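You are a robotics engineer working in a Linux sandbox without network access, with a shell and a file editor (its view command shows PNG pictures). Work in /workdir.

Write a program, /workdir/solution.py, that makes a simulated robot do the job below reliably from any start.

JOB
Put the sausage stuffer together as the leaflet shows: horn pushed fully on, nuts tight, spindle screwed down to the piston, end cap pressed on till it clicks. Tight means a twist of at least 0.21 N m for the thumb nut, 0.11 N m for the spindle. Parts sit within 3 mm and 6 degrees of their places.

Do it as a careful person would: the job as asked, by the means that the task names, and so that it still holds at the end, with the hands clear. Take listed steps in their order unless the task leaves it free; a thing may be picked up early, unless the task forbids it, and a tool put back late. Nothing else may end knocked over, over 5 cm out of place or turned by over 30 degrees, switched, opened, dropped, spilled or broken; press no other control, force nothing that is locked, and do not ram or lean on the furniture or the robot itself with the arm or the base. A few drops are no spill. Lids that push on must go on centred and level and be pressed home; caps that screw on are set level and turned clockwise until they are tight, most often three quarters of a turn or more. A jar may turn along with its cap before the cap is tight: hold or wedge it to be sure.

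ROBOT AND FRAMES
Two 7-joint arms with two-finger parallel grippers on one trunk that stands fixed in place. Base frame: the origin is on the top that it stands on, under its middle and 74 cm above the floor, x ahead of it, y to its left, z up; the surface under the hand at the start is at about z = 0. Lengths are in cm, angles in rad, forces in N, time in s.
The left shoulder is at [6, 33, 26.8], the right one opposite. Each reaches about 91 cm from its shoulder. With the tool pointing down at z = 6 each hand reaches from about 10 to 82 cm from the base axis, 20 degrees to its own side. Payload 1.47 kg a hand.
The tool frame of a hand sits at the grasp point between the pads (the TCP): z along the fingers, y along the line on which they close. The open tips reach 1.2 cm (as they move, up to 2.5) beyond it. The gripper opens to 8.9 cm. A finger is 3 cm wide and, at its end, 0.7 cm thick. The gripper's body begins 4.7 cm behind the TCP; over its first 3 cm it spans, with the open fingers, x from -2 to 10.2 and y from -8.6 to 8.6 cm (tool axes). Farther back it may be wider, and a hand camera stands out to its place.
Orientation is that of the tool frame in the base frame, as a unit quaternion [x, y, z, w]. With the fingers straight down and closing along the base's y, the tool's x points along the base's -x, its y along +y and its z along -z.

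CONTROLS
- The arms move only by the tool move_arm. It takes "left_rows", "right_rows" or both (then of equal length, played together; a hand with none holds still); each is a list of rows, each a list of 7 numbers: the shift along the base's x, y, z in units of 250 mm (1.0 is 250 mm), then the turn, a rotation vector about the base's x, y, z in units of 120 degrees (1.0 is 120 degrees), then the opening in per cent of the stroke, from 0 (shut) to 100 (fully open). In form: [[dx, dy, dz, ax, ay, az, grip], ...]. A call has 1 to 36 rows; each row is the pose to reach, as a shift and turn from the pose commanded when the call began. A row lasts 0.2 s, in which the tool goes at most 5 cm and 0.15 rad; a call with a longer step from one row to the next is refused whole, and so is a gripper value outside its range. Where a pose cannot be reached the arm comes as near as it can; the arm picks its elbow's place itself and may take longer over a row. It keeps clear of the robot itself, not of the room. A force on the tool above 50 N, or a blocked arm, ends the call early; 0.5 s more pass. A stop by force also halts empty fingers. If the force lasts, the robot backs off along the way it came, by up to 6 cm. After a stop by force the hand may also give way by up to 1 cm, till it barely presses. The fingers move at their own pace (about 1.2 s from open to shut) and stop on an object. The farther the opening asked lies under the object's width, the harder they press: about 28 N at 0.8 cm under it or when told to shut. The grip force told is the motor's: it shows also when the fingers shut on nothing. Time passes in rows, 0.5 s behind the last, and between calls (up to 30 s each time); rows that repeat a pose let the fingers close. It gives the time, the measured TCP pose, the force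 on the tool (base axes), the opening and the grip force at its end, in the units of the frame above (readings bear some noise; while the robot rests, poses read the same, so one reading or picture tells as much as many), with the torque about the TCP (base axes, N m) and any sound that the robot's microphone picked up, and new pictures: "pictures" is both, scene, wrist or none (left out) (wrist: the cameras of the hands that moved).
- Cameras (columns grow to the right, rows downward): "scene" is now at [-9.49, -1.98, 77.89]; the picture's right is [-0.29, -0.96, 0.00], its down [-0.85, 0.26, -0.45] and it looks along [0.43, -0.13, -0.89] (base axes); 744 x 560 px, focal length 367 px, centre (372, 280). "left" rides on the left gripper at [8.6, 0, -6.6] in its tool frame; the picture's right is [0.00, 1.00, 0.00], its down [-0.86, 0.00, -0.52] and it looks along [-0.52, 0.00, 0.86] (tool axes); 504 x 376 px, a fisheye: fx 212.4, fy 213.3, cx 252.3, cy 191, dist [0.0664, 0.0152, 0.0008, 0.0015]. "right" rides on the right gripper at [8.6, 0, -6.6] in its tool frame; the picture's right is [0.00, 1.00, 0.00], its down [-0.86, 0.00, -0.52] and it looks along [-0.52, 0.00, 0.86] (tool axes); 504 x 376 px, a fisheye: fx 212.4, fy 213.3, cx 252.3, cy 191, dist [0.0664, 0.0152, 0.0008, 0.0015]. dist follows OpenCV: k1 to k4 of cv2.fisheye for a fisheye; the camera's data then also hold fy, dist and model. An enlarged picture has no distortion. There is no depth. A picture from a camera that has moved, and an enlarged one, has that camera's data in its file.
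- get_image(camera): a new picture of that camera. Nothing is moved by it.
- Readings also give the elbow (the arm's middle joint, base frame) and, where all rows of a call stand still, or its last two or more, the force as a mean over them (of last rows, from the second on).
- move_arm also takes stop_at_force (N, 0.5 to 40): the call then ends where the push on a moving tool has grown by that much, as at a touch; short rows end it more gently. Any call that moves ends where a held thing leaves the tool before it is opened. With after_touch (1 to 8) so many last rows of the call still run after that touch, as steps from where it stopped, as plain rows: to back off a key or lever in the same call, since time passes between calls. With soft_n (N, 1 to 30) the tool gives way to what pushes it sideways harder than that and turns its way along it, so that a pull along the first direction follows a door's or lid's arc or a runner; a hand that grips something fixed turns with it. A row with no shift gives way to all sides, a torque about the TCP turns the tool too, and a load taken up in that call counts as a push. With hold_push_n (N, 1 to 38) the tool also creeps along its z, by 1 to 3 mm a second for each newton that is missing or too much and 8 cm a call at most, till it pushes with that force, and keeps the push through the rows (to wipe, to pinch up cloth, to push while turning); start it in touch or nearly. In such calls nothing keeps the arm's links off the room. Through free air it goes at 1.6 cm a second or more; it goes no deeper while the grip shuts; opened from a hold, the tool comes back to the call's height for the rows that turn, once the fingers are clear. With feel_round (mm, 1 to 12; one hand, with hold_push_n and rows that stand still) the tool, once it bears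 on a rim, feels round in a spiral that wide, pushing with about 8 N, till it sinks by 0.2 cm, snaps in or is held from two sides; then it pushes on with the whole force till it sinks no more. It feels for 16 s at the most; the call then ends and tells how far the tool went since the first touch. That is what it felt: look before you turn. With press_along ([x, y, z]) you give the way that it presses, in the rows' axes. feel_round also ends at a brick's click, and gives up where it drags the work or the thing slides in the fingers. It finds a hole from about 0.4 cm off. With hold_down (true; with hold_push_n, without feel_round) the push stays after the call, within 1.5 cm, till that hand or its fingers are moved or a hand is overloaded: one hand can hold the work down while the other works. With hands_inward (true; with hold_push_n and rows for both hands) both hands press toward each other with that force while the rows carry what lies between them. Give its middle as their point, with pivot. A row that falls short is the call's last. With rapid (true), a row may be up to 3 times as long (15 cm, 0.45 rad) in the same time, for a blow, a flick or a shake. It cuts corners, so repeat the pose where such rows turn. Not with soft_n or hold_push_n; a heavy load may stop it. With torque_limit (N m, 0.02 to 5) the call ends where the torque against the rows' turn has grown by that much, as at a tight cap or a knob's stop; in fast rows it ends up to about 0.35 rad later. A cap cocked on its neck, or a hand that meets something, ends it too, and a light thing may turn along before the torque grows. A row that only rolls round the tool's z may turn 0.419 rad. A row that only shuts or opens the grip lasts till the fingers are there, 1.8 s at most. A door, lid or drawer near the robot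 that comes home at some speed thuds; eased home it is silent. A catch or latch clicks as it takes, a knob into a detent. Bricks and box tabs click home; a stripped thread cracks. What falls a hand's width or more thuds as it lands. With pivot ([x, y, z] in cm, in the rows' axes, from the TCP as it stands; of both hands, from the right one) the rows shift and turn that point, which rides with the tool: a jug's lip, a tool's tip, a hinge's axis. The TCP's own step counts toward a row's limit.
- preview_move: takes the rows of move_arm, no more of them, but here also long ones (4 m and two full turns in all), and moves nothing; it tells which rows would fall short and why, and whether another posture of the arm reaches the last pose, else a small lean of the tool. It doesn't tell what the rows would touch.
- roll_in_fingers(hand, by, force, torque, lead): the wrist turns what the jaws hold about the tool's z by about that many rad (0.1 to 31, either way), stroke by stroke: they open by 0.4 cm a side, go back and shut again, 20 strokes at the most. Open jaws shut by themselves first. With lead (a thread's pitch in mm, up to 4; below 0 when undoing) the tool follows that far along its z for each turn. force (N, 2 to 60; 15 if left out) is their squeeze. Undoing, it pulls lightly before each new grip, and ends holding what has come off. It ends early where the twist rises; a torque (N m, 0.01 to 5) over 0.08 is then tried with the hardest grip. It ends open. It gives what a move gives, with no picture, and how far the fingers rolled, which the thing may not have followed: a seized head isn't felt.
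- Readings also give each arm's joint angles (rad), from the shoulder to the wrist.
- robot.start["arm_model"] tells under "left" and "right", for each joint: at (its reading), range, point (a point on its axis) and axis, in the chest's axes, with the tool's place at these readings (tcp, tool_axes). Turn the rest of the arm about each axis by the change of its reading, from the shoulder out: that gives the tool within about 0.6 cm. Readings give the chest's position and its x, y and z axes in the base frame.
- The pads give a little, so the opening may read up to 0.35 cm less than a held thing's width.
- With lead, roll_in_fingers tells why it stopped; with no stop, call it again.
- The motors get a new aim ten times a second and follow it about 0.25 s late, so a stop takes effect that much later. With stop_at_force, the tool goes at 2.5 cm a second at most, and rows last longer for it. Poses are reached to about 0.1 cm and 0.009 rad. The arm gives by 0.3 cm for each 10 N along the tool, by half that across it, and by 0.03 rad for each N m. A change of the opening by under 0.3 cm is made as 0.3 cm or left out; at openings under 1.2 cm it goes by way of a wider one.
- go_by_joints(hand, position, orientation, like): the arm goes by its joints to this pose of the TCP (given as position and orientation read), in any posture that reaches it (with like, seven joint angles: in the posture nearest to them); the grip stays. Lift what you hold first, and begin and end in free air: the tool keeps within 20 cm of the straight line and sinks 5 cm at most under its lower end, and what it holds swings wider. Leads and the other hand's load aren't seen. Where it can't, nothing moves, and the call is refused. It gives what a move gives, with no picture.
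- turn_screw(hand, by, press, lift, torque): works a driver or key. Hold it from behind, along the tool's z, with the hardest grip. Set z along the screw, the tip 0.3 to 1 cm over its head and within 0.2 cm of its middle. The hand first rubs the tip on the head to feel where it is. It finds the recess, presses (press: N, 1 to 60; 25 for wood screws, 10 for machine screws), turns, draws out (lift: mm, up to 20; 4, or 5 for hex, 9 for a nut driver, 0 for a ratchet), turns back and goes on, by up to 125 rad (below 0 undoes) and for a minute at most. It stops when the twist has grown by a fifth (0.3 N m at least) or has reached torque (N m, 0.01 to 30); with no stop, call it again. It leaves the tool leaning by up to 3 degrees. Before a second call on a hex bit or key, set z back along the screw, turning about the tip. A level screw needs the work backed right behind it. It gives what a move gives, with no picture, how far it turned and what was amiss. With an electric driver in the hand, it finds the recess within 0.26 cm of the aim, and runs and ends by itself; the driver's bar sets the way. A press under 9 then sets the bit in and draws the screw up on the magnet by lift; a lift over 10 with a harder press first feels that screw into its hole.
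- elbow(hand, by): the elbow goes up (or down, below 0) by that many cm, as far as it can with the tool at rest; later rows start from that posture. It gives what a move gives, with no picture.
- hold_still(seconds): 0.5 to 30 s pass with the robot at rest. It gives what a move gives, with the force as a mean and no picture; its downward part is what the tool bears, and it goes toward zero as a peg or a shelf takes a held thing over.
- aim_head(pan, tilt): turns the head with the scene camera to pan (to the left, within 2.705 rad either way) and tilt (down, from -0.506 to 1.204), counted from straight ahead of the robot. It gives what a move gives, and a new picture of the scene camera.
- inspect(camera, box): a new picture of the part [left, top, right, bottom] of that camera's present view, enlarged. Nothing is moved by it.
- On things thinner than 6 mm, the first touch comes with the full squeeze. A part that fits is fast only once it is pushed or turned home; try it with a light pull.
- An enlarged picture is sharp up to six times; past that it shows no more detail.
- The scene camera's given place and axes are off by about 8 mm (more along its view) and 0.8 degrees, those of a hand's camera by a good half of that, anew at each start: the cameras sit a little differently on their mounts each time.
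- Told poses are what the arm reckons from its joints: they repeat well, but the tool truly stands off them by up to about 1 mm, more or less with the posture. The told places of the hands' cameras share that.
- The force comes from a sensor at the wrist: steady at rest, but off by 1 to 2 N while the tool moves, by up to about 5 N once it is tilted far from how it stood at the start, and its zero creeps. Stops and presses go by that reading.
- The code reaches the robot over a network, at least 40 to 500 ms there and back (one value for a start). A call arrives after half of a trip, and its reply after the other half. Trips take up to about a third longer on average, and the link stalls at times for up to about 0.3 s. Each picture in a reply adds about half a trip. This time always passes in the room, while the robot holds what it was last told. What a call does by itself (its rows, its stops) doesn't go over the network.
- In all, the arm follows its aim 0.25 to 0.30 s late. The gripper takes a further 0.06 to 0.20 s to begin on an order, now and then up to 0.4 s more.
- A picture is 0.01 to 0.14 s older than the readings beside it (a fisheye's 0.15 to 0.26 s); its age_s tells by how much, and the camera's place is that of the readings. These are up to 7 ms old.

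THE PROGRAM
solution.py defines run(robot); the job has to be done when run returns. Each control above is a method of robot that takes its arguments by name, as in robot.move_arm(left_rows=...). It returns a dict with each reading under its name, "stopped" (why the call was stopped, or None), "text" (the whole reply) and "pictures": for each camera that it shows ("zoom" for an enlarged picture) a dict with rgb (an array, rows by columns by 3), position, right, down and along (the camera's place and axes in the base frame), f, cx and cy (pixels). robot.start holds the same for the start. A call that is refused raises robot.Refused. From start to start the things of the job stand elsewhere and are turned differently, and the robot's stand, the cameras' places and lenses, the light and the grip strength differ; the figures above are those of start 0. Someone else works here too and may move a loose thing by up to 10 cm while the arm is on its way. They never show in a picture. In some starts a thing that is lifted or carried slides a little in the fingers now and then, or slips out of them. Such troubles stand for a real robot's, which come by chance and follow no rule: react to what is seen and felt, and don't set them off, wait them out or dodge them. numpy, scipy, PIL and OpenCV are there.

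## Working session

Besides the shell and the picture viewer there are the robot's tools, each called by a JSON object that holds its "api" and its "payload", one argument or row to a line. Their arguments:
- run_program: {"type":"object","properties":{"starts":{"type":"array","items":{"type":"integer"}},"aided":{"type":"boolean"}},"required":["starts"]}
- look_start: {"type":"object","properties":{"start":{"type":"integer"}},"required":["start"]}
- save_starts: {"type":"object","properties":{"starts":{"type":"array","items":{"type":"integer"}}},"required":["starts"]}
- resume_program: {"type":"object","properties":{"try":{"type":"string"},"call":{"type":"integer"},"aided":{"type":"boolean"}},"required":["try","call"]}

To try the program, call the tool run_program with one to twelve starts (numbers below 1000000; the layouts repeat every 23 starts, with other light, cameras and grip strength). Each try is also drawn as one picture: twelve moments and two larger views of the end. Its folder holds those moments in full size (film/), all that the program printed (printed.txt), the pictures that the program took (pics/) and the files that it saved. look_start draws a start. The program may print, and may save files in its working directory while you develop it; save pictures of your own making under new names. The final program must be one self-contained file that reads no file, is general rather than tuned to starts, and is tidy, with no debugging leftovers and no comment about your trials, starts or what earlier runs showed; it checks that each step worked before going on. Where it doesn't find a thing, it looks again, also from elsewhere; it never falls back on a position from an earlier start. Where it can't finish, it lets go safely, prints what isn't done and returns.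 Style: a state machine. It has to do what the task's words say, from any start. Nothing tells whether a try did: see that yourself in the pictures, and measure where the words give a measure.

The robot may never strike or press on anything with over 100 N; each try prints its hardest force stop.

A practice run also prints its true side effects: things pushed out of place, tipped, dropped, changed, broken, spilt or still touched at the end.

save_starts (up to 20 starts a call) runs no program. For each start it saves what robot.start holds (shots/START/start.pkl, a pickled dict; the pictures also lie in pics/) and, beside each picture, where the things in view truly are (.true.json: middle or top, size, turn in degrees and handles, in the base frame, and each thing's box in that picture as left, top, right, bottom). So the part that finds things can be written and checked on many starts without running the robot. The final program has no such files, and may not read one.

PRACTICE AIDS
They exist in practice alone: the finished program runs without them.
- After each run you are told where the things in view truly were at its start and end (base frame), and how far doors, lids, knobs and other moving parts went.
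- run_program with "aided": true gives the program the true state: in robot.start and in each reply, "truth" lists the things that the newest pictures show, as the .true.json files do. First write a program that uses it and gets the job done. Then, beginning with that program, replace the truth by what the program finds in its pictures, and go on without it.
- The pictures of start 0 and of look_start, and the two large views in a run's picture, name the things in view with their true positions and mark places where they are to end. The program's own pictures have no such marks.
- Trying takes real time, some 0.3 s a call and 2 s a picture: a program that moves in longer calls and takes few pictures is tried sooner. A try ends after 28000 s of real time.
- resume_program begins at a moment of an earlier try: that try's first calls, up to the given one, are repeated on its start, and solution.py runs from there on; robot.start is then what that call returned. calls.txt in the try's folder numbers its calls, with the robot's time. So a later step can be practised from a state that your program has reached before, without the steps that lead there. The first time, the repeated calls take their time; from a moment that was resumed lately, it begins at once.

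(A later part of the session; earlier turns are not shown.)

```bash
cd /workdir && cat src/e_arm.py src/f_scene.py
```

```text
# ---------------------------------------------------------------------- arms

class Trouble(Exception):
    """A step did not go as planned."""


SWIVELS = vec(0.0, -0.35, 0.35, -0.7, 0.7, -1.1, 1.1)
PARKS = (-0.9, 2.0), (-0.4, 1.0), (-0.1, 0.7)       # lean of the upper arm, bend of the elbow
BENDS = vec([1, 0, 0, 0, 0, 0, 0], [0, 0.6, 0, 0, 0, -0.6, 0], [0, 0, 0, 0.6, 0, -0.6, 0], [-0.7, 0, 0.7, 0, 0, 0, 0],
            [0, 0, 0, 0, 0, 0, 1])      # changes of posture that keep the hand about upright
MAST = [drum(4.2, 0, 62), drum(6.0, 0, 2), box((-16, 2), (-8, 8), (62, 90)), box((-60, 0), (-3, 3), (0, 62))]
CRUISE = 13.0
TABLE_TOP = box((-150, 150), (-150, 150), (-10, 0))
UNDER_CRUISE = box((-150, 150), (-150, 150), (-10, CRUISE - 2.5))
LEAST_SAFETY = 0.5
FINEST = 38.0       # pixels to the centimetre; finer pictures show knurls and bevels that the outlines leave out


class Arm:
    """Readings, clearance and motion of one arm. A safety is a clearance in units of the one that is wanted."""

    def __init__(self, cell, name):
        start = cell.robot.start
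        self.cell, self.name = cell, name
        self.chain = Chain(start["arm_model"][name], np.array(start["chest position"]), 1 if name == "right" else -1)
        self.read(start)
        self.grip = self.opening
        self.load = np.zeros((0, 4))
        self.lens = start["pictures"][name]
        self.eye = self.tool.inverse() @ Picture(self.lens).told
        self.mount = np.zeros(6)

    def read(self, reply):
        def get(key):
            return np.array(reply[f"{self.name}_{key}"])
        self.tool = Pose(get("position"), Rotation.from_quat(get("orientation")).as_matrix())
        self.q, self.force = get("joint angles"), get("ft_force")
        self.opening, self.squeeze = float(get("opening")), float(get("grip_force"))

    @property
    def other(self):
        return self.cell.arms["left" if self.name == "right" else "right"]

    @property
    def camera(self):
        return (self.tool @ self.eye).nudged(self.mount)

    def in_tool(self):
        return np.concatenate([gripper_balls(self.opening), self.load])

    def body(self, q=None):
        return joined(self.chain.balls(self.q[None] if q is None else q, self.in_tool()))

    def swept(self, postures, opening):
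        """The room that the arm takes in all of these postures."""
        centres, radii = joined(self.chain.balls(postures, gripper_balls(opening)))
        return centres.reshape(1, -1, 3), np.tile(radii, len(centres))

    def column(self):
        """The part of the arm that no posture moves aside."""
        centres, radii = self.body()
        return np.r_[centres[0, :5], self.chain.points[1:2]][None], np.r_[radii[:5], 5.7]

    def safety(self, q, in_tool, things, other, margin):
        """How safe each posture is in each of six respects; the hand wants `margin` from the things."""
        near, middle, hand = self.chain.balls(q, in_tool)
        centres, radii = joined([(near[0][:, 5:], near[1][5:]), middle, hand])
        upper_arm, forearm = (middle[0][:, :2], middle[1][:2]), (middle[0][:, -2:], middle[1][-2:])
        return np.stack([
            (gap_between(hand, joined([near, upper_arm])) - 1.6) / 1.6,
            gap_between(forearm, near) / 1.0,
            (gap_between((centres, radii), other) - 1.6) / 1.6,
            (self.cell.room.distance(centres) - radii).min(1) / 2.0,
            (things.distance(hand[0]) - hand[1]).min(1) / margin,
            (self.chain.slack(q) - 0.01) / 0.08], 1)

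    def rate(self, ways, opening, solids, spin=False, beside=None):
        """For each way (a few tool poses in a row) its cost and its best postures; no way through costs inf.
        With `spin`, the hand also has to be free to roll all round at the last pose; `beside` is the room that
        the other arm takes meanwhile."""
        leaning = np.array([tool_lean(way[-1]) for way in ways])
        keys = np.array([np.r_[way[0].p, way[-1].p, way[-1].R.ravel()] for way in ways]).round(3) + 0.0
        _, first, same = np.unique(keys, axis=0, return_index=True, return_inverse=True)
        ways, same = [ways[i] for i in first], same.ravel()

        def stacked(k):
            return (np.repeat([way[k].p for way in ways], len(SWIVELS), 0),
                    np.repeat([way[k].R for way in ways], len(SWIVELS), 0))

        q, found = self.chain.postures(*stacked(0), np.tile(SWIVELS, len(ways)))
        postures = [q]
        for k in range(1, len(ways[0])):
            q, reached = self.chain.solve(q, *stacked(k), rounds=7)
            postures.append(q)
            found &= reached
        rolled = [np.c_[q[:, :6], np.full(len(q), roll)] for roll in np.linspace(-2.9, 2.9, 12)] if spin else []
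        surroundings = gripper_balls(opening), Solids(solids), beside or self.other.column(), 0.8
        safety = np.where(found & np.repeat(leaning[first] < 1.0, len(SWIVELS)), 1.5, 0.0)
        for q in postures[::-1] + rolled:
            alive = safety >= LEAST_SAFETY
            if alive.any():
                safety[alive] = np.minimum(safety[alive], self.safety(q[alive], *surroundings).min(1))
        cost = 10 * (1.5 - safety) + np.abs(postures[0][:, 2]) + 0.2 * np.abs(postures[0] - self.q).sum(1)
        cost = np.where(safety >= LEAST_SAFETY, cost, np.inf).reshape(len(ways), -1)
        best = cost.argmin(1) + np.arange(len(ways)) * len(SWIVELS)
        return cost.min(1)[same] + 6 * leaning, np.stack(postures, 1)[best][same]

    def parks(self):
        """Postures that hold the hand high over the arm's own foot."""
        return np.array([[azimuth, lean, 0, bend, 0, 2.0, self.q[6].clip(-2.8, 2.8)]
                         for azimuth in np.linspace(-2.8, 2.8, 17) for lean, bend in PARKS])

    def route(self, goal, solids):
        """A list of postures that leads to the goal, high over the table and clear of everything. Two trees of
        paths grow from the ends toward random postures, ever farther from the straight way, until they meet."""
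        centres, radii = self.other.body()
        surroundings = self.in_tool(), Solids(solids + [UNDER_CRUISE]), (centres, radii + 1.5), 2.5
        ends = np.array([self.q, goal])
        at_ends = self.safety(ends, *surroundings)

        def reach(a, b, wanted):
            way = np.linspace(a, b, 2 + int(np.abs(b - a).max() / 0.03))
            near_ends = at_ends - 0.15 + 0.7 * np.abs(way[:, None] - ends).max(2, keepdims=True)
            blocked = np.flatnonzero(np.any(self.safety(way, *surroundings) < np.minimum(near_ends.min(1), wanted), 1))
            return way[max(blocked[0] - 4, 0)] if len(blocked) else b

        dice, trees = np.random.default_rng(self.cell.calls), ([[ends[0]]], [[ends[1]]])
        for attempt in range(900):
            wanted, spread = np.interp(attempt, (300, 900), (1.0, 0.6)), min(attempt / 100, 0.8)
            shares = dice.uniform(-0.3, 1.3, 3).clip(0, 1)[[0, 1, 1, 1, 1, 1, 2]]
            target = ends[0] + shares * (ends[1] - ends[0]) + spread * dice.normal(size=5) @ BENDS if attempt else goal
            for tree in trees[::-1 if attempt % 2 else 1]:
                path = min(tree, key=lambda path: np.linalg.norm((path[-1] - target)[:6]))
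                target = reach(path[-1], target, wanted)
                tree.append(path + [target])
            if trees[0][-1][-1] is trees[1][-1][-1]:
                path, route = trees[0][-1] + trees[1][-1][-2::-1], [0]
                while route[-1] < len(path) - 1:
                    route.append(next((k for k in range(len(path) - 1, route[-1] + 1, -1)
                                       if reach(path[route[-1]], path[k], wanted) is path[k]), route[-1] + 1))
                return [path[k] for k in route]
        raise Trouble(f"the {self.name} arm finds no clear route")

    def follow(self, route, leg):
        """Goes through a route in legs short enough to be taken as they are planned. Tells whether it got to the
        end."""
        for a, b in zip(route, route[1:]):
            change = np.abs(b - a)
            legs = int(np.ceil(max(change[:6].max(), change[6] / 3) / leg)) if change.max() > 2e-3 else 0
            for q in np.linspace(a, b, legs + 1)[1:]:
                stopped = self.glide(q) if len(self.load) else None
                if not stopped and (not len(self.load) or np.abs(q - self.q).max() > 0.1):
                    tool = self.chain.pose(q)
                    try:
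                        stopped = self.cell.call("go_by_joints", hand=self.name, like=q.tolist(), position=tool.p.tolist(),
                                                 orientation=Rotation.from_matrix(tool.R).as_quat().tolist())["stopped"]
                    except Trouble:
                        return False
                if stopped:
                    raise Trouble(f"the {self.name} arm was {stopped}")
                if np.ptp(self.chain.forward(np.array([q, self.q]))[0], axis=0).max() > 5:
                    return False
        return True

    def glide(self, goal):
        """Carries at a gentle pace along the way that the tool takes to a posture. Tells why it stopped, if it did."""
        _, _, p, R = self.chain.forward(np.linspace(self.q, goal, 21))
        turns = turn_of(R[1:] @ R[:-1].transpose(0, 2, 1))
        rows = 20 * max(np.linalg.norm(np.diff(p, axis=0), axis=1).max() / 2.0, np.linalg.norm(turns, axis=1).max() / 0.12)
        _, _, p, R = self.chain.forward(np.linspace(self.q, goal, 2 + min(int(rows), 35)))
        return self.play(p[1:] - p[0], turn_of(R[1:] @ R[0].T))["stopped"]

    def go(self, goal, solids):
        legs = (0.5, 0.4, 0.3) if len(self.load) else (0.8, 0.5, 0.3)
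        if not any(self.follow(self.route(goal, solids), leg) for leg in legs):
            raise Trouble(f"the {self.name} arm doesn't keep to its route")

    def park(self, solids, other_postures=None):
        """Parks where the arm hides little of the table, or leaves room for these postures of the other arm."""
        q = self.parks()
        ways = np.linspace(self.q, q, 9)[2:].reshape(-1, 7)
        safety = self.safety(ways, self.in_tool(), Solids(solids), self.other.column(), 2.5).min(1).reshape(-1, len(q))
        body = self.body(q)
        cost = 0.3 * np.abs(q - self.q).sum(1) + 10 * np.maximum(1.5 - safety[-1], 0) + 4 * (safety.min(0) < 1)
        if other_postures is None:
            cost += 20 * screened(self.cell.head, self.cell.spots, body).mean(1)
        else:
            needed = self.other.swept(other_postures, STROKE)
            cost += 3 * np.maximum(6 - gap_between((body[0][:, 5:], body[1][5:]), needed), 0)
        for goal in q[np.argsort(cost)[:3]]:
            try:
                if np.abs(goal - self.q).max() > 0.1:
                    self.go(goal, solids)
                return
            except Trouble as trouble:
                print(trouble)
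        raise Trouble(f"the {self.name} arm cannot get out of the way")

    def play(self, shifts, turns, **options):
        grips = np.full(len(shifts), np.clip(100 * self.grip / STROKE, 0, 100))
        rows = np.c_[shifts / 25, turns / (2 * PI / 3), grips].tolist()
        return self.cell.call("move_arm", **{f"{self.name}_rows": rows}, **options)

    def move(self, tool, step=3.0, rest=0, **options):
        """Goes straight to a pose, `step` cm a row, and stays there for `rest` rows."""
        shift, spin = tool.p - self.tool.p, turn_of(tool.R @ self.tool.R.T)
        count = min(int(np.ceil(max(1, np.linalg.norm(shift) / step, np.linalg.norm(spin) / 0.12))), 36 - rest)
        shares = np.minimum(np.arange(1, count + rest + 1) / count, 1)[:, None]
        return self.play(shares * shift, shares * spin, **options)

    def settle_at(self, tool, step=2.0):
        """Goes to a pose as exactly as the arm can."""
        for _ in range(3):
            stopped = self.move(tool, step, rest=1, stop_at_force=8)["stopped"]
            miss = np.abs(self.tool.p - tool.p).max()
            if stopped or miss < 0.045:
                break
        if stopped or miss > 0.2:
            raise Trouble(f"the {self.name} hand is {miss:.1f} cm off its aim: {stopped}")

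    def rise(self):
        """Takes the hand, and what it holds, straight up to the cruising height."""
        height = lowest(self.tool, self.in_tool())
        if height < 30:
            self.move(self.tool.shifted(max(CRUISE - height, 5.0) * UP), rest=1)

    def drive(self, way, force, depth, stay=False):
        """Pushes this way in small steps that give way to the sides, up to a force or a depth, and eases off again
        unless it is to stay. Gives the force reached."""
        start, unloaded, asked = self.tool.p, self.force, np.zeros(3)
        for _ in range(80):
            push = (unloaded - self.force) @ way
            aside = self.force - unloaded + push * way
            if push > force or (self.tool.p - start) @ way > depth:
                break
            step = 0.12 * way * (np.linalg.norm(aside) < 4) + 0.015 * aside
            self.move(self.tool.shifted(step), rest=1)
            asked += step
        if not stay:
            self.move(self.tool.shifted(self.tool.p - start - asked), 0.4, rest=1)
        return push

        self.grip = opening
        self.move(self.tool)

    def look(self, points):
        """An enlarged picture of the hand's camera that takes in these points."""
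        pixels = lens_pixels(self.lens, self.camera.inverse() @ points)
        size = np.array(self.lens["rgb"].shape[1::-1])
        low = np.clip(pixels.min(0) - 2, 0, size - 12)
        high = np.clip(pixels.max(0) + 2, low + 12, size)
        zoom = self.cell.zoom(self.name, low, high)
        distance = np.median(np.linalg.norm(points - self.camera.p, axis=1))
        return Picture(resized(zoom, min(1.0, FINEST * distance / zoom["f"])), self.mount)

    def screens(self):
        return placed(self.tool, gripper_screens(self.opening))


class Cell:
    """The robot with its two arms, and the table and walls around it."""

    def __init__(self, robot):
        self.robot, self.calls, self.heard = robot, 0, ""
        self.arms = {name: Arm(self, name) for name in HANDS}
        self.head = np.array(robot.start["pictures"]["scene"]["position"])
        self.table = self.room = self.counter = self.spots = self.patches = None

    def call(self, control, **arguments):
        self.calls += 1
        try:
            reply = getattr(self.robot, control)(**arguments)
        except self.robot.Refused as refusal:
            raise Trouble(f"{control} was refused: {refusal}") from refusal
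        self.heard += str(reply.get("heard", ""))
        if control != "inspect":
            for arm in self.arms.values():
                arm.read(reply)
        return reply

    def zoom(self, camera, low, high):
        return self.call("inspect", camera=camera, box=[int(v) for v in (*low, *high)])["pictures"]["zoom"]

    def rest(self):
        """Lets the arms and the pictures catch up."""
        self.call("hold_still", seconds=0.5)

    def set_table(self, table):
        """Walls stand at the table's back and right, a counter with things on it at its left."""
        depth, width = TABLE_HALF
        self.table = table
        self.room = Solids(MAST + placed(table, [box((depth, 200), (-200, 200), (0, 300)),
                                                 box((-200, 200), (-200, -width - 1.5), (0, 300))]))
        self.counter = placed(table, [box((-depth, depth), (width + 3, 200), (0, 26))])
        spots = table @ level_grid(np.arange(3 - depth, depth, 3.0), np.arange(3 - width, width, 3.0)).reshape(-1, 3)
        feet = [arm.chain.foot for arm in self.arms.values()] + [vec(0, 0, 0)]
        self.spots = spots[(spots[:, 0] > -3) & np.all([np.linalg.norm(spots - foot, axis=1) > 7 for foot in feet], 0)]
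        ticks = np.arange(-1.25, 1.5, 0.5)
        self.patches = self.spots[:, None] + level_grid(ticks, ticks).reshape(-1, 3) @ table.R.T

    def body(self):
        """Spheres that fill out those parts of the robot that can hide the table."""
        mast = np.arange(0, 25, 3.0)[:, None] * UP
        return joined([arm.body() for arm in self.arms.values()] + [(mast[None], np.full(len(mast), 2.6))])


# --------------------------------------------------------------------- scene

FOUND = 0.48        # least product of the shares of a thing's outline and colours that a picture has to bear out


def find_table(picture):
    """The pose of the table top: the rectangle of its size that covers the most wood."""
    ahead = picture.project(level_grid(np.arange(8.0, 42), np.arange(-30.0, 30)))
    wood = np.median(tint(sample(picture.smooth, ahead)), (0, 1))
    is_wood = (np.linalg.norm(tint(picture.smooth) - wood, axis=2) < 0.15).astype(np.float32)
    grid, best = level_grid(np.arange(-100.0, 130), np.arange(-130.0, 130)), (0.4, None)
    for yaw in np.radians(np.arange(-80, 81)):
        points = Pose.flat(0, 0, 0, yaw) @ grid
        pixels = picture.project(points)
        cover = cv2.blur(sample(is_wood, pixels) * picture.inside(pixels),
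                         tuple(int(2 * half) for half in TABLE_HALF[::-1]), borderType=cv2.BORDER_CONSTANT)
        if cover.max() > best[0]:
            best = cover.max(), Pose.flat(*points.reshape(-1, 3)[cover.argmax()], yaw)
    if best[1] is None:
        raise Trouble("the table doesn't show")
    return best[1]


class Scene:
    """Where the things are, as far as that is known, and the search for those that aren't."""

    def __init__(self, cell):
        self.cell = cell
        self.poses = {}
        self.rides_on = {"horn": "rest", "spindle": "rest"}
        self.lost = {name: None for name in SHAPES if name not in self.rides_on}    # with their last poses
        self.tumbled = set()    # parts that have fallen, and may lie any way
        self.held = None        # the name of the part that a hand has
        self.anchored = False   # whether a hand's camera has measured the base
        self.skew = Pose()      # what corrects the head camera's told pose
        self.doubt = None       # for each of the cell's spots, how much it is worth a closer look
        self.looks = 0          # since a thing was last lost

    def solids(self, *skip):
        return [solid for name, pose in self.poses.items() if name not in skip and name != self.held
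                for solid in placed(pose, SHAPES[name].solids)]

    def carrier(self, name):
        return self.rides_on.get(name, name)

    def known_solids(self):
        return self.solids(*(name for name in self.poses if self.carrier(name) in self.lost))

    def forget(self, name):
        """A thing isn't where it should be; it is most likely near there."""
        name = self.carrier(name)
        self.lost[name], self.looks = self.poses[name], 0
        self.move(name, self.poses[name].shifted(-self.poses[name].p * UP))
        self.doubt = 1e-6 + self.nearness(self.poses[name].p, 8)

    def nearness(self, place, radius):
        return 1 / (1 + (np.linalg.norm(self.cell.spots - place, axis=-1) / radius) ** 6)

    def move(self, name, pose):
        """Sets a thing's pose; what it stands on and what stands on that go along."""
        change = pose @ self.poses[name].inverse()
        for other in self.poses:
            if self.carrier(other) == self.carrier(name):
                self.poses[other] = change @ self.poses[other]

    def lift(self, name):
        self.rides_on.pop(name, None)

    def mount(self, name, pose):
        self.poses[name], self.rides_on[name] = pose, "base"

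    def anchor(self, base):
        """Takes the base's exact pose. The head can then be set right by it, and the leaflet be measured anew."""
        self.move("base", base)
        self.anchored, self.doubt = True, None
        self.lost["leaflet"] = None

    def free_places(self, name, lies):
        """Places on the table, near the base, with room for a part that lies like this and for the hand round it."""
        cell, turns = self.cell, spins(8)
        spots, outline = cell.spots, lies @ SHAPES[name].outline(vec(30, 20, 50))[0][::5] * vec(1, 1, 0)
        points = spots[:, None, None] + np.array([spin @ outline for spin in turns])
        room = np.minimum(Solids(self.solids(name)).distance(points + UP), cell.room.distance(points) - 10).min(2)
        edge = np.min(TABLE_HALF - np.abs(cell.table.inverse() @ points)[..., :2], (2, 3))
        reach = np.array([np.linalg.norm(spots - arm.chain.foot, axis=1) for arm in cell.arms.values()])
        cost = np.linalg.norm(spots - self.poses["base"].p, axis=1) + 5 * np.maximum(np.abs(reach - 44) - 19, 0).sum(0)
        cost = np.where((room > 2) & (edge > 4), cost[:, None] + 5 * np.maximum(7 - room, 0), np.inf).ravel()
        best = np.argsort(cost)[:min(96, np.isfinite(cost).sum())]
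        if not len(best):
            raise Trouble("the table has no free spot")
        return [Pose(spots[i // len(turns)]) @ turns[i % len(turns)] for i in best]

    # ---- finding things in a picture

    def members(self, name):
        """A thing and those that stand on it, each with its pose in the thing's frame."""
        riders = [other for other, carrier in self.rides_on.items() if carrier == name]
        if name == "rest":
            return {name: Pose(), **{other: ON_REST[other] for other in riders}}
        return {name: Pose(), **{other: self.poses[name].inverse() @ self.poses[other] for other in riders}}

    def figure(self, name):
        members = self.members(name)
        return Group([(SHAPES[other], pose) for other, pose in members.items()]) if len(members) > 1 else SHAPES[name]

    def guises(self, name):
        """The shapes in which a lost thing may show."""
        fallen = FALLS.get(name, []) if self.lost[name] else []
        return fallen if name == "horn" else [self.figure(name)] + fallen

    def floor(self, spots):
        """The spots, lifted onto the plate of the base or of the rest where they lie on it."""
        for name, half, top in (("base", (7.7, 9.2), PLATE_TOP), ("rest", (5.7, 4.7), 0.8)):
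            if name not in self.lost:
                on_plate = np.all(np.abs(self.poses[name].inverse() @ spots)[:, :2] < half, 1)
                spots = spots + top * on_plate[:, None] * UP
        return spots

    def refuted(self, name, pose):
        """Whether a hand has just missed the thing in this very pose."""
        last = self.lost[name]
        return last is not None and np.linalg.norm(pose.p - last.p) < 1 and pose.R[:, 2] @ last.R[:, 2] > 0.95

    def hidden(self, picture, points, screens, margin):
        """Which points the robot or the known things hide from a camera."""
        centres, radii = self.cell.body()
        far = np.linalg.norm(centres[0] - picture.camera.p, axis=1) > radii + 12
        return (~picture.inside(picture.project(points))
                | screened(picture.camera.p, points, (centres[:, far], radii[far] + margin))[0]
                | covered(picture, points, self.known_solids() + screens, margin))

    def detect(self, picture, maps, patches, names, screens=(), close=False):
        """Looks for those of these things that are lost, on these patches of the table. Only a `close` look can
        find a thing where a hand has just missed it."""
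        screens, before = list(screens), len(self.lost)
        level, sighted = self.floor(patches.reshape(-1, 3)), []
        level = level[~self.hidden(picture, level + 0.5 * UP, screens, -1.0)]
        for name in [name for name in names if name in self.lost]:
            others = self.known_solids() + screens
            least = FOUND - 0.02 * min(self.looks, 9) * (close and name in self.tumbled)    # it may lie askew
            for shape in self.guises(name):
                for pose, support in sightings(picture, maps, shape, level, others):
                    score = support * colour_match(picture, maps, shape, pose, others)
                    refuted = self.refuted(name, pose @ shape.lies)
                    if score > least and (close or not refuted):
                        sighted.append((score - 0.02 * shape.lies.tilt - 0.3 * refuted, name, shape, pose, least / support))
        for _, name, shape, pose, least in sorted(sighted, key=lambda one: -one[0]):
            others = self.known_solids()
            gaps = Solids(others).distance(pose @ shape.outline(50 * UP)[0])
            if (name in self.lost and Solids(others).distance(Solids(placed(pose, shape.solids)).centre).min() > 0.1
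                    and np.percentile(gaps, 10) > -0.3 and colour_match(picture, maps, shape, pose, others + screens) > least):
                self.poses.update({other: pose @ shape.lies @ own for other, own in self.members(name).items()})
                self.tumbled |= {name} if shape.lies.tilt > 1 else set()
                del self.lost[name]
        if len(self.lost) < before and self.lost.keys() & set(names):
            self.detect(picture, maps, patches, names, screens, close)

    # ---- the head's search

    def overview(self):
        """The head's view of the whole table, pieced together from enlarged pictures."""
        whole = self.cell.call("aim_head", pan=0.0, tilt=1.2)["pictures"]["scene"]
        picture, zoom = Picture(whole), 3
        pixels = picture.project(np.concatenate([self.cell.spots, self.cell.spots + 12 * UP]))
        low, high = np.maximum(pixels.min(0) - 10, 0).astype(int), np.minimum(pixels.max(0) + 10, picture.size).astype(int)
        tile = (picture.size / zoom).astype(int)
        rgb = cv2.resize(picture.rgb[low[1]:high[1], low[0]:high[0]], None, fx=zoom, fy=zoom)
        centre = (picture.centre + 0.5 - low) * zoom
        for corner in product(*(np.linspace(a, max(a, b - side), int(np.ceil((b - a) / (side - 4))))
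                                for a, b, side in zip(low, high, tile))):
            corner = np.minimum(corner, picture.size - tile).astype(int)
            part = Picture(self.cell.zoom("scene", corner, corner + tile))
            scale = zoom * picture.f / part.f
            cv2.warpAffine(part.rgb, np.c_[scale * np.eye(2), centre - 0.5 - scale * part.centre], rgb.shape[1::-1], rgb,
                           borderMode=cv2.BORDER_TRANSPARENT)
        return Picture({**whole, "rgb": rgb, "f": zoom * whole["f"], "cx": centre[0], "cy": centre[1]})

    def clear_view(self):
        cell = self.cell
        if cell.table is None:
            whole = cell.call("aim_head", pan=0.0, tilt=1.2)["pictures"]["scene"]
            cell.head = np.array(whole["position"])
            cell.set_table(find_table(Picture(whole)))
        unknown = [] if "leaflet" in self.poses else [box((-150, 150), (-150, 150), (0, 24))]
        for arm in cell.arms.values():
            arm.park(self.solids() + cell.counter + unknown)

    def set_head_right(self, picture):
        """Corrects the head camera's pose so that the bare base shows where it is, and measures the table anew."""
        base = self.poses["base"]
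        seen = search(picture, BASE, [base @ Pose.flat(0, 0, 0, yaw) for yaw in (0, -0.02, 0.02, -0.04, 0.04)], 4.0)[0]
        seen, support = fit(BASE, seen, [picture], (1, 1, 1.2, 0.012, 0.012, 0.03), reaches=WIDE)
        if support > FOUND:
            self.skew = base @ seen.inverse() @ self.skew
            picture.camera = self.skew @ picture.told
            table = search(picture, TABLE, [self.cell.table @ Pose.flat(0, 0, 0, k / 100) for k in range(-4, 5)], 6.0)[0]
            self.cell.set_table(fit(TABLE, table, [picture], (1, 1, 0, 0, 0, 0.01), reaches=WIDE)[0])

    def survey(self, picture):
        """Looks for the lost things in the head's picture, and notes where a hand should look for those left."""
        cell = self.cell
        picture.camera = self.skew @ picture.told
        maps = colour_maps(picture, cell.spots)
        self.detect(picture, maps, cell.patches, ["base"])
        if "base" not in self.lost and "base" not in self.rides_on.values():
            self.set_head_right(picture)
        self.detect(picture, maps, cell.patches, ["leaflet"])
        if self.anchored:
            self.detect(picture, maps, cell.patches, SHAPES)
            hidden = self.hidden(picture, cell.patches.reshape(-1, 3), [], 1.0).reshape(len(cell.spots), -1)
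            strange = (coloured(picture, maps, "wood", cell.patches) < 0.3) & ~hidden
            free = Solids(self.known_solids()).distance(cell.spots) > 1.5
            likely = free * self.nearness(self.poses["base"].p, 50)
            likely += sum(30 * self.nearness(last.p * vec(1, 1, 0), 12) for last in self.lost.values() if last)
            self.doubt = (1e-6 + likely) * (0.03 + hidden.mean(1) + 20 * np.minimum(strange.mean(1), 0.3))

    # ---- a hand's search

    def most_doubtful(self):
        """The middle of the patch of table that is most worth a closer look."""
        spots = self.cell.spots
        nearness = self.nearness(spots[:, None], 9)
        weights = self.doubt * nearness[(nearness @ self.doubt).argmax()]
        return weights @ spots / weights.sum()

    def examine(self, picture, screens):
        """Looks for the lost things in a hand's picture."""
        cell = self.cell
        pixels = picture.project(cell.spots)
        patches = cell.patches[picture.inside(pixels)]
        if len(patches):
            self.detect(picture, colour_maps(picture, patches[:, ::7].reshape(-1, 3)), patches, SHAPES, screens, close=True)
        shown = ~self.hidden(picture, cell.spots, screens, 1.0) & picture.inside(pixels, 60)
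        self.doubt *= np.where(shown, 0.1, 1.0)
```

```bash
cd /workdir && sed -n 1,370p src/g_job.py
```

```text
# ----------------------------------------------------------------------- job

SEEN = 0.4          # least share of an outline that a picture has to bear out
SEATED = 0.2
TRIES = 16
LOOKS = 22
SHOVE = 6


class Job:
    """The state machine. Each state is a method that returns the next state, or raises Trouble."""

    def __init__(self, robot):
        self.cell = Cell(robot)
        self.scene = Scene(self.cell)
        self.todo = list(STEPS)
        self.calibrated = []
        self.arm = None
        self.grip = STEPS[0].grip
        self.grasp = None       # the tool's pose in the part's frame
        self.direct = False     # whether that grasp can put the part on
        self.held = None        # the part's pose in the tool frame while the hand has it
        self.source = None      # where it was taken from
        self.seat = None        # where the part is to end
        self.engaged = False    # whether the part is on its partner
        self.bracing = False    # whether the other hand is on the barrel
        self.failed = []        # hands and postures in which taking the part went wrong
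        self.troubles = self.relays = 0

    def run(self, state=None):
        state = state or self.survey
        while state:
            try:
                state = state()
            except Trouble as trouble:
                print(f"{self.step.name if self.todo else 'the end'}: {trouble}")
                self.troubles += 1
                state = self.recover if self.troubles < TRIES else self.give_up

    @property
    def step(self):
        return self.todo[0]

    @property
    def back(self):
        return self.seat.R @ self.step.back

    def obstacles(self, *skip):
        return self.scene.solids(*skip) + self.cell.counter

    # ---- looking with a hand's camera

    def screens(self, *skip):
        screens = self.scene.solids(*skip) + self.arm.screens() + (self.arm.other.screens() if self.bracing else [])
        if self.held and self.step.name not in skip:
            screens += placed(self.arm.tool @ self.held, self.step.shape.solids)
        return screens

    def see(self, shape, poses, skip, spread, radius, axes=LEVEL):
        """Looks for a shape near these poses; gives where it is and how well the picture bears that out."""
        screens, eye = self.screens(*skip), self.arm.camera.p
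        points = poses[0] @ shape.outline(poses[0].inverse() @ eye)[0]
        points = points[~hidden(points, eye, screens + placed(poses[0], shape.solids))]
        if len(points) < 6:
            return poses[0], 0.0
        margins = np.r_[0.5 * np.eye(3), (radius + 0.3) * axes]
        picture = self.arm.look((points[:, None] + np.r_[margins, -margins]).reshape(-1, 3))
        results = []
        for pose in poses:
            found, support = fit(shape, search(picture, shape, [pose], radius, screens, axes)[0], [picture], spread, screens)
            shown = len(visible_outline(picture, shape, found, screens)[0])
            results.append((found, support * min(1.0, 1.3 * shown / len(points))))
        return max(results, key=lambda result: result[1])

    def see_near(self, pose, radius, askew=False):
        """Looks for the part near a pose; `askew`: it may also rest or lean on something."""
        step = self.step
        middle, turning = Pose(pose @ step.shape.bounds().mean(0)), bool(step.shape.period) or pose.tilt > 0.2
        if askew:
            nudges = [vec(0, 0, z, *tilt, 0) for z in (0, 0.7, 1.4) for tilt in 0.3 * np.r_[[(0, 0)], np.eye(2), -np.eye(2)]]
            give = 0.5, 0.15, 0.15
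        else:
            nudges = [vec(0, 0, 0, 0, 0, 0.03 * radius * k) for k in (0, -1, 1, -2, 2, -3, 3)[:7 if turning else 1]]
            give = vec(0.05, 0.05, 0.05) * (step.name in self.scene.tumbled)
        own = middle.inverse() @ pose
        found, support = self.see(Group([(step.shape, own)]), [middle.nudged(nudge) for nudge in nudges], [step.name],
                                  (0.5, 0.5, *give, 0.1 * turning), radius)
        return found @ own, support

    def cap_is_reversed(self, pose):
        """Whether the cap's hole shows at the wrong end, or fails to show at the right one."""
        facing = pose.R[:, 2] @ unit(self.arm.camera.p - pose.p)
        end = CAP.turned_over(pose) if facing > 0 else pose
        picture = self.arm.look(end @ dots(1.5, 0))
        middle, rim = (np.median(sample(picture.smooth, picture.project(end @ dots(radius, 0, 16)))) for radius in (0.15, 0.75))
        return facing > 0 if middle < 0.55 * rim else facing < -0.7

    def see_lying(self, radius):
        """Measures where the part lies; it is lost if it doesn't show within `radius` of where it was."""
        step, scene = self.step, self.scene
        before, tumbled = scene.poses[step.name], step.name in scene.tumbled
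        pose, support = self.see_near(before, radius)
        if tumbled and step.shape is NUT:
            pose, support = max((pose, support), self.see_near(NUT.turned_over(before), radius), key=lambda seen: seen[1])
        if tumbled and support < SEEN + 0.2:
            askew = self.see_near(pose if support > SEEN else before, radius, askew=True)
            pose, support = askew if askew[1] > max(support + 0.15, SEEN + 0.2) else (pose, support)
        if support < SEEN + 0.1:
            scene.forget(step.name)
            raise Trouble("it isn't where it was")
        scene.move(step.name, CAP.turned_over(pose) if tumbled and step.shape is CAP and self.cap_is_reversed(pose) else pose)
        if scene.poses[step.name].R[:, 2] @ before.R[:, 2] < 0:
            raise Trouble("it lies the other way round")

    def see_load(self):
        """Finds how the part sits in the fingers; it may have slid or swung there."""
        arm, step = self.arm, self.step
        self.check_grip()
        pads = Pose((0, 0, finger_reach(self.grip.width) - 0.4))
        shape = Group([(step.shape, pads.inverse() @ self.held)])
        found, support = self.see(shape, [arm.tool @ pads], [step.name], (0.2, 0.1, 0.02, step.wobble, 0.03, 0.03),
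                                  0.15, arm.tool.R.T[2:])
        if support < SEEN + 0.2:
            poses = [arm.tool @ pads @ Pose(R=turn(vec(roll, swing, 0)))
                     for swing in (0, -0.1, 0.1, -0.2, 0.2, -0.3, 0.3) for roll in {0, *np.round((-step.wobble, step.wobble), 1)}]
            slid = self.see(shape, poses, [step.name], (0.3, 0.1, 0.3, step.wobble, 0.1, 0.03), 1.5, arm.tool.R.T[::2])
            if slid[1] > support + 0.15:
                found, support = slid
        if support < SEEN:
            raise Trouble("it doesn't show in the fingers")
        self.hold(arm.tool.inverse() @ found @ pads.inverse() @ self.held)

    def partners(self):
        """The partners' edges round the place where the part goes on, and that place."""
        step = self.step
        mouth = self.seat.shifted(step.entry * self.back)
        radius = 14 if step.standoff > 10 else np.abs(step.shape.bounds()).max(0)[:2].min() + 6
        return Group([(SHAPES[name], mouth.inverse() @ self.scene.poses[name]) for name in step.partners], radius), mouth

    def see_seat(self, radius=0.5):
        """Measures the partners anew; tells whether they show."""
        shape, mouth = self.partners()
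        found, support = self.see(shape, [mouth], self.step.partners, (0.3, 0.3, 0.02, 0, 0, 0.02), radius)
        if support >= SEEN:
            change = found @ mouth.inverse()
            self.seat = change @ self.seat
            for name in self.step.partners:
                self.scene.poses[name] = change @ self.scene.poses[name]
        return support >= SEEN

    def see_on_seat(self, short, radius):
        """How far short of its seat the part shows, looked for within `radius` of `short`; None if it doesn't show."""
        step = self.step
        twist, rocking = step.play / 5 + step.hangs.tilt / 4, step.hangs.tilt / 3
        spread = np.r_[np.maximum(0.5 * np.abs(step.back), 0.05 + step.play), rocking, rocking, twist]

        def look():
            poses = [self.seat.shifted(short * self.back) @ Pose.flat(0, 0, 0, yaw) @ step.hangs
                     for yaw in {0, 0.7 * twist, -0.7 * twist}]
            return self.see(step.shape, poses, [step.name], spread, radius, UP[None] if step.back[2] else LEVEL)

        found, support = look()
        if support < SEEN + 0.25:
            self.scene.poses[step.name] = self.seat.shifted(short * self.back)
            before = self.seat, dict(self.scene.poses)
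            again = look() if self.see_seat(0.8) else (found, support)
            if again[1] > support + 0.1:        # the base has been dragged a little
                found, support = again
            else:
                self.seat, self.scene.poses = before
        if support < SEEN:
            return None
        self.scene.poses[step.name] = found
        return (found.p - (self.seat @ step.hangs).p) @ self.back

    def viewpoint(self):
        """The tool's pose near the seat in which the held part hides the least of its partners."""
        step, (shape, mouth) = self.step, self.partners()

        def shown(tool):
            eye = (tool @ self.arm.eye).nudged(self.arm.mount).p
            screens = (self.scene.solids(step.name) + placed(tool, gripper_screens(step.grip.width))
                       + placed(tool @ self.held, step.shape.solids))
            return np.sum(~hidden(mouth @ shape.outline(mouth.inverse() @ eye)[0], eye, screens))

        return max((self.aim(short, step.aside) for short in np.linspace(step.standoff, step.entry + 1, 6)), key=shown)

    # ---- the hand and its load

    def hold(self, held):
        step = self.step
        self.held, self.scene.held = held, step.name
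        low, high = step.shape.bounds()[[0, -1]]
        lattice = np.array(list(product(*np.linspace(low, high, 3).T)))
        self.arm.load = np.c_[held @ lattice, np.full(len(lattice), 0.3)]
        self.scene.poses[step.name] = self.arm.tool @ held

    def holds(self):
        return abs(self.arm.opening - self.grip.width) < 0.45 and self.arm.squeeze > 5

    def check_grip(self):
        if not self.holds():
            raise Trouble(f"the fingers don't hold it (they are {self.arm.opening:.1f} cm apart)")

    def let_go(self):
        self.held = self.scene.held = None
        self.arm.load = np.zeros((0, 4))
        self.arm.set_grip(self.grip.loose)

    def unbrace(self):
        if self.bracing:
            helper = self.arm.other
            helper.move(helper.tool.shifted(1.5 * UP))
            helper.move(helper.tool @ Pose((0, 0, -7)), rest=1)
            self.bracing = False

    def aim(self, short, aside=0.0):
        """The tool's pose that has the held part this far short of its seat."""
        return self.seat.shifted(short * self.back) @ Pose((0, aside, 0)) @ self.held.inverse()

    def short(self):
        return ((self.arm.tool @ self.held).p - self.seat.p) @ self.back

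    # ---- planning

    def rate_taking(self, arm, grip, tools):
        """For each tool pose the cost of taking the part there, and its postures."""
        obstacles = self.obstacles(self.step.name)
        cost, postures = arm.rate([[tool.shifted(CRUISE * UP), tool.shifted(1.2 * UP)] for tool in tools],
                                  grip.gape, obstacles)
        balls = np.r_[gripper_balls(grip.gape), gripper_balls(grip.width)]
        gaps = Solids(obstacles + [TABLE_TOP]).distance(np.array([tool @ balls[:, :3] for tool in tools])) - balls[:, 3]
        return np.where(gaps.min(1) > 0.05, cost + grip.penalty, np.inf), postures

    def rate_putting(self, arm, grasps):
        """For each grasp the cost of the best way round to put the part on, its postures and that seat."""
        step = self.step
        seats = [self.scene.poses[step.partners[0]] @ Pose(step.seat) @ alike for alike in step.alike]
        back = seats[0].R @ step.back
        lift = max(CRUISE - seats[0].p[2] - step.standoff * back[2] - step.shape.bounds()[0, 2], 0)
        stages = (step.aside, step.standoff * back + lift * UP), (step.aside, step.standoff * back), (0, 1.2 * UP)
        cost, postures = arm.rate([[(seat @ Pose((0, aside, 0)) @ grasp).shifted(shift) for aside, shift in stages]
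                                   for grasp in grasps for seat in seats],
                                  step.grip.loose, self.obstacles(step.name), spin=step.pitch > 0)
        best = cost.reshape(len(grasps), -1).argmin(1)
        rows = np.arange(len(grasps)) * len(seats) + best
        return cost[rows], postures[rows], [seats[i] for i in best]

    def rate_bracing(self, arm, postures):
        """The other hand's cheapest way to hold the barrel while `arm` is in these postures."""
        step = self.step
        tools = [self.scene.poses["barrel"] @ brace for brace in BRACES]
        cost, holds = arm.other.rate([[tool @ Pose((0, 0, -back)) for back in (8, 4, 0)] for tool in tools],
                                     0, self.obstacles("barrel", step.name),
                                     beside=arm.swept(postures, step.grip.loose))
        return cost.min(), holds[cost.argmin()], tools[cost.argmin()]

    def rate_mounting(self, arm, grasps):
        """For each grasp the cost of putting the part on, the other hand's help included, and its postures."""
        cost, postures, _ = self.rate_putting(arm, grasps)
        if self.step.braced:
            for i in np.flatnonzero(np.isfinite(cost)):
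                cost[i] += max(self.rate_bracing(arm, postures[i])[0] - 2, 0)
        return cost, postures

    def rate_lying(self, poses):
        """For each of these poses on the table, the cost of taking the part from there to its seat."""
        grip, best = self.step.grip, np.full(len(poses), 40.0)
        grasps = grip.grasps(self.step.leans)
        for arm in self.cell.arms.values():
            cost = self.rate_mounting(arm, grasps)[0]
            for i in np.argsort(cost)[:min(3, np.isfinite(cost).sum())]:
                best = np.minimum(best, cost[i] + self.rate_taking(arm, grip, [pose @ grasps[i] for pose in poses])[0])
        return best

    def laying(self, grip, grasp):
        """The part's pose in which this grasp lets it go on the table, and how far that is tipped from lying flat."""
        step, balls = self.step, gripper_balls(grip.loose)
        balls[:, 3] += 0.8 * (balls[:, 2] < -1)
        lies = min((Pose(R=turn(step.lies)) @ alike for alike in step.alike), key=lambda lies: tool_lean(lies @ grasp))
        axis = unit(np.cross(UP, (lies @ grasp).R[:, 2]))
        for tipped in np.arange(0, PI, 0.05):
            pose = step.shape.resting(turn(tipped * axis) @ lies.R)
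            sunk = max(-lowest(pose @ grasp, balls), 0)
            if sunk < 0.7 and tool_lean(pose @ grasp) < 0.96:
                break
        return pose.shifted(sunk * UP), tipped

    def choose(self, direct):
        """The cheapest way to take the part: its cost, hand, grip, grasp and postures; `direct`: it also puts it on."""
        step, best = self.step, (np.inf,)
        spare = RESCUES.get(step.name, ()) if self.scene.poses[step.name].tilt > 1 else step.spare
        for arm, grip in product(self.cell.arms.values(), (step.grip, *(() if direct else spare))):
            plain = grip.grasps(step.leans if direct else grip.leans)
            grasps = [alike @ grasp for grasp, alike in product(plain, step.alike)]
            cost, postures = self.rate_taking(arm, grip, [self.scene.poses[step.name] @ grasp for grasp in grasps])
            if not direct:
                cost += np.repeat([20 * self.laying(grip, grasp)[1] for grasp in plain], len(step.alike))
            elif np.isfinite(cost.min()):
                more, then = (np.repeat(rated, len(step.alike), 0) for rated in self.rate_mounting(arm, plain))
                cost, postures = cost + more, np.concatenate([postures, then], 1)
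            for name, posture in self.failed:
                cost += (name == arm.name) * (1 + 4 * (np.abs(postures[:, 0] - posture).max(1) < 0.4))
            if cost.min() < best[0]:
                best = cost.min(), arm, grip, grasps[cost.argmin()], postures[cost.argmin()]
        return best

    def choose_shove(self):
        """The cheapest way to push the part toward a free place: the hand, its tool poses and postures."""
        step, pose = self.step, self.scene.poses[self.step.name]
        part, things = Solids(placed(pose, step.shape.solids)), self.obstacles(step.name)
        points, balls, backs = pose @ step.shape.outline(vec(30, 20, 50))[0][::3], gripper_balls(0), np.arange(0, 14, 0.5)
        middle = np.r_[points.mean(0)[:2], max(points[:, 2].min(), 0) + 0.4]
        goals = np.array([place.p for place in self.scene.free_places(step.name, Pose(R=pose.R))])
        ways, left = [], []
        for angle in ALL_ROUND:
            way = heading(angle)
            gaps = Solids(things + self.cell.room.items).distance(points + 0.3 * UP + np.arange(SHOVE + 1)[:, None, None] * way)
            for yaw, lean in product(angle + ALL_ROUND[::6], (0, -0.4, 0.4)):
                tool = tool_down(middle + 1.5 * abs(np.sin(lean)) * UP, yaw, lean) @ Pose((0, 0, -finger_reach(0)))
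                clear = (part.distance(tool @ balls[:, :3] - backs[:, None, None] * way) - balls[:, 3]).min(1) > 0.5
                tool = tool.shifted(-backs[clear.argmax()] * way)
                ways.append([tool.shifted(CRUISE * UP), tool, tool.shifted(SHOVE * way)])
                left.append(np.linalg.norm(middle + SHOVE * way - goals, axis=1).min() + 2 * abs(np.cos(yaw - angle))
                            if gaps.min() > min(gaps[0].min(), 0.3) - 0.1 else np.inf)
        best = (np.inf,)
        for arm in self.cell.arms.values():
            cost, postures = arm.rate(ways, 0, things)
            cost += 2 * np.array(left)
            if cost.min() < best[0]:
                best = cost.min(), arm, ways[cost.argmin()], postures[cost.argmin()]
        if not np.isfinite(best[0]):
            raise Trouble("neither hand can get at it")
        return best[1:]

    def travel(self, postures, *skip):
        """Parks the other arm clear of these postures and goes to the first of them."""
        self.arm.other.park(self.obstacles(*skip), postures)
        self.arm.go(postures[0], self.obstacles(*skip))

    # ---- states

    def survey(self):
        """Looks over the whole table with the head."""
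        scene = self.scene
        scene.looks += 1
        scene.clear_view()
        scene.survey(scene.overview())
        if len(self.calibrated) == 2:
            return self.seek
        if scene.lost.keys() & {"base", "leaflet"}:
            raise Trouble("the base and the leaflet don't both show")
        return self.calibrate

    def seek(self):
        """Goes on looking, by turns with the hands and the head, as long as something is lost."""
        scene = self.scene
        if scene.lost and scene.looks < LOOKS:
            return self.survey if scene.looks % 8 == 1 or scene.doubt is None else self.hunt
        if scene.lost.keys() & {"base", scene.carrier(self.step.name)}:
            print("Not found: " + ", ".join(scene.lost))
            return self.give_up
        return self.carry if self.held else self.approach

    def hunt(self):
        """Takes a free hand's camera over the most doubtful patch of the table."""
        scene, target = self.scene, self.scene.most_doubtful()
        scene.looks += 1
```

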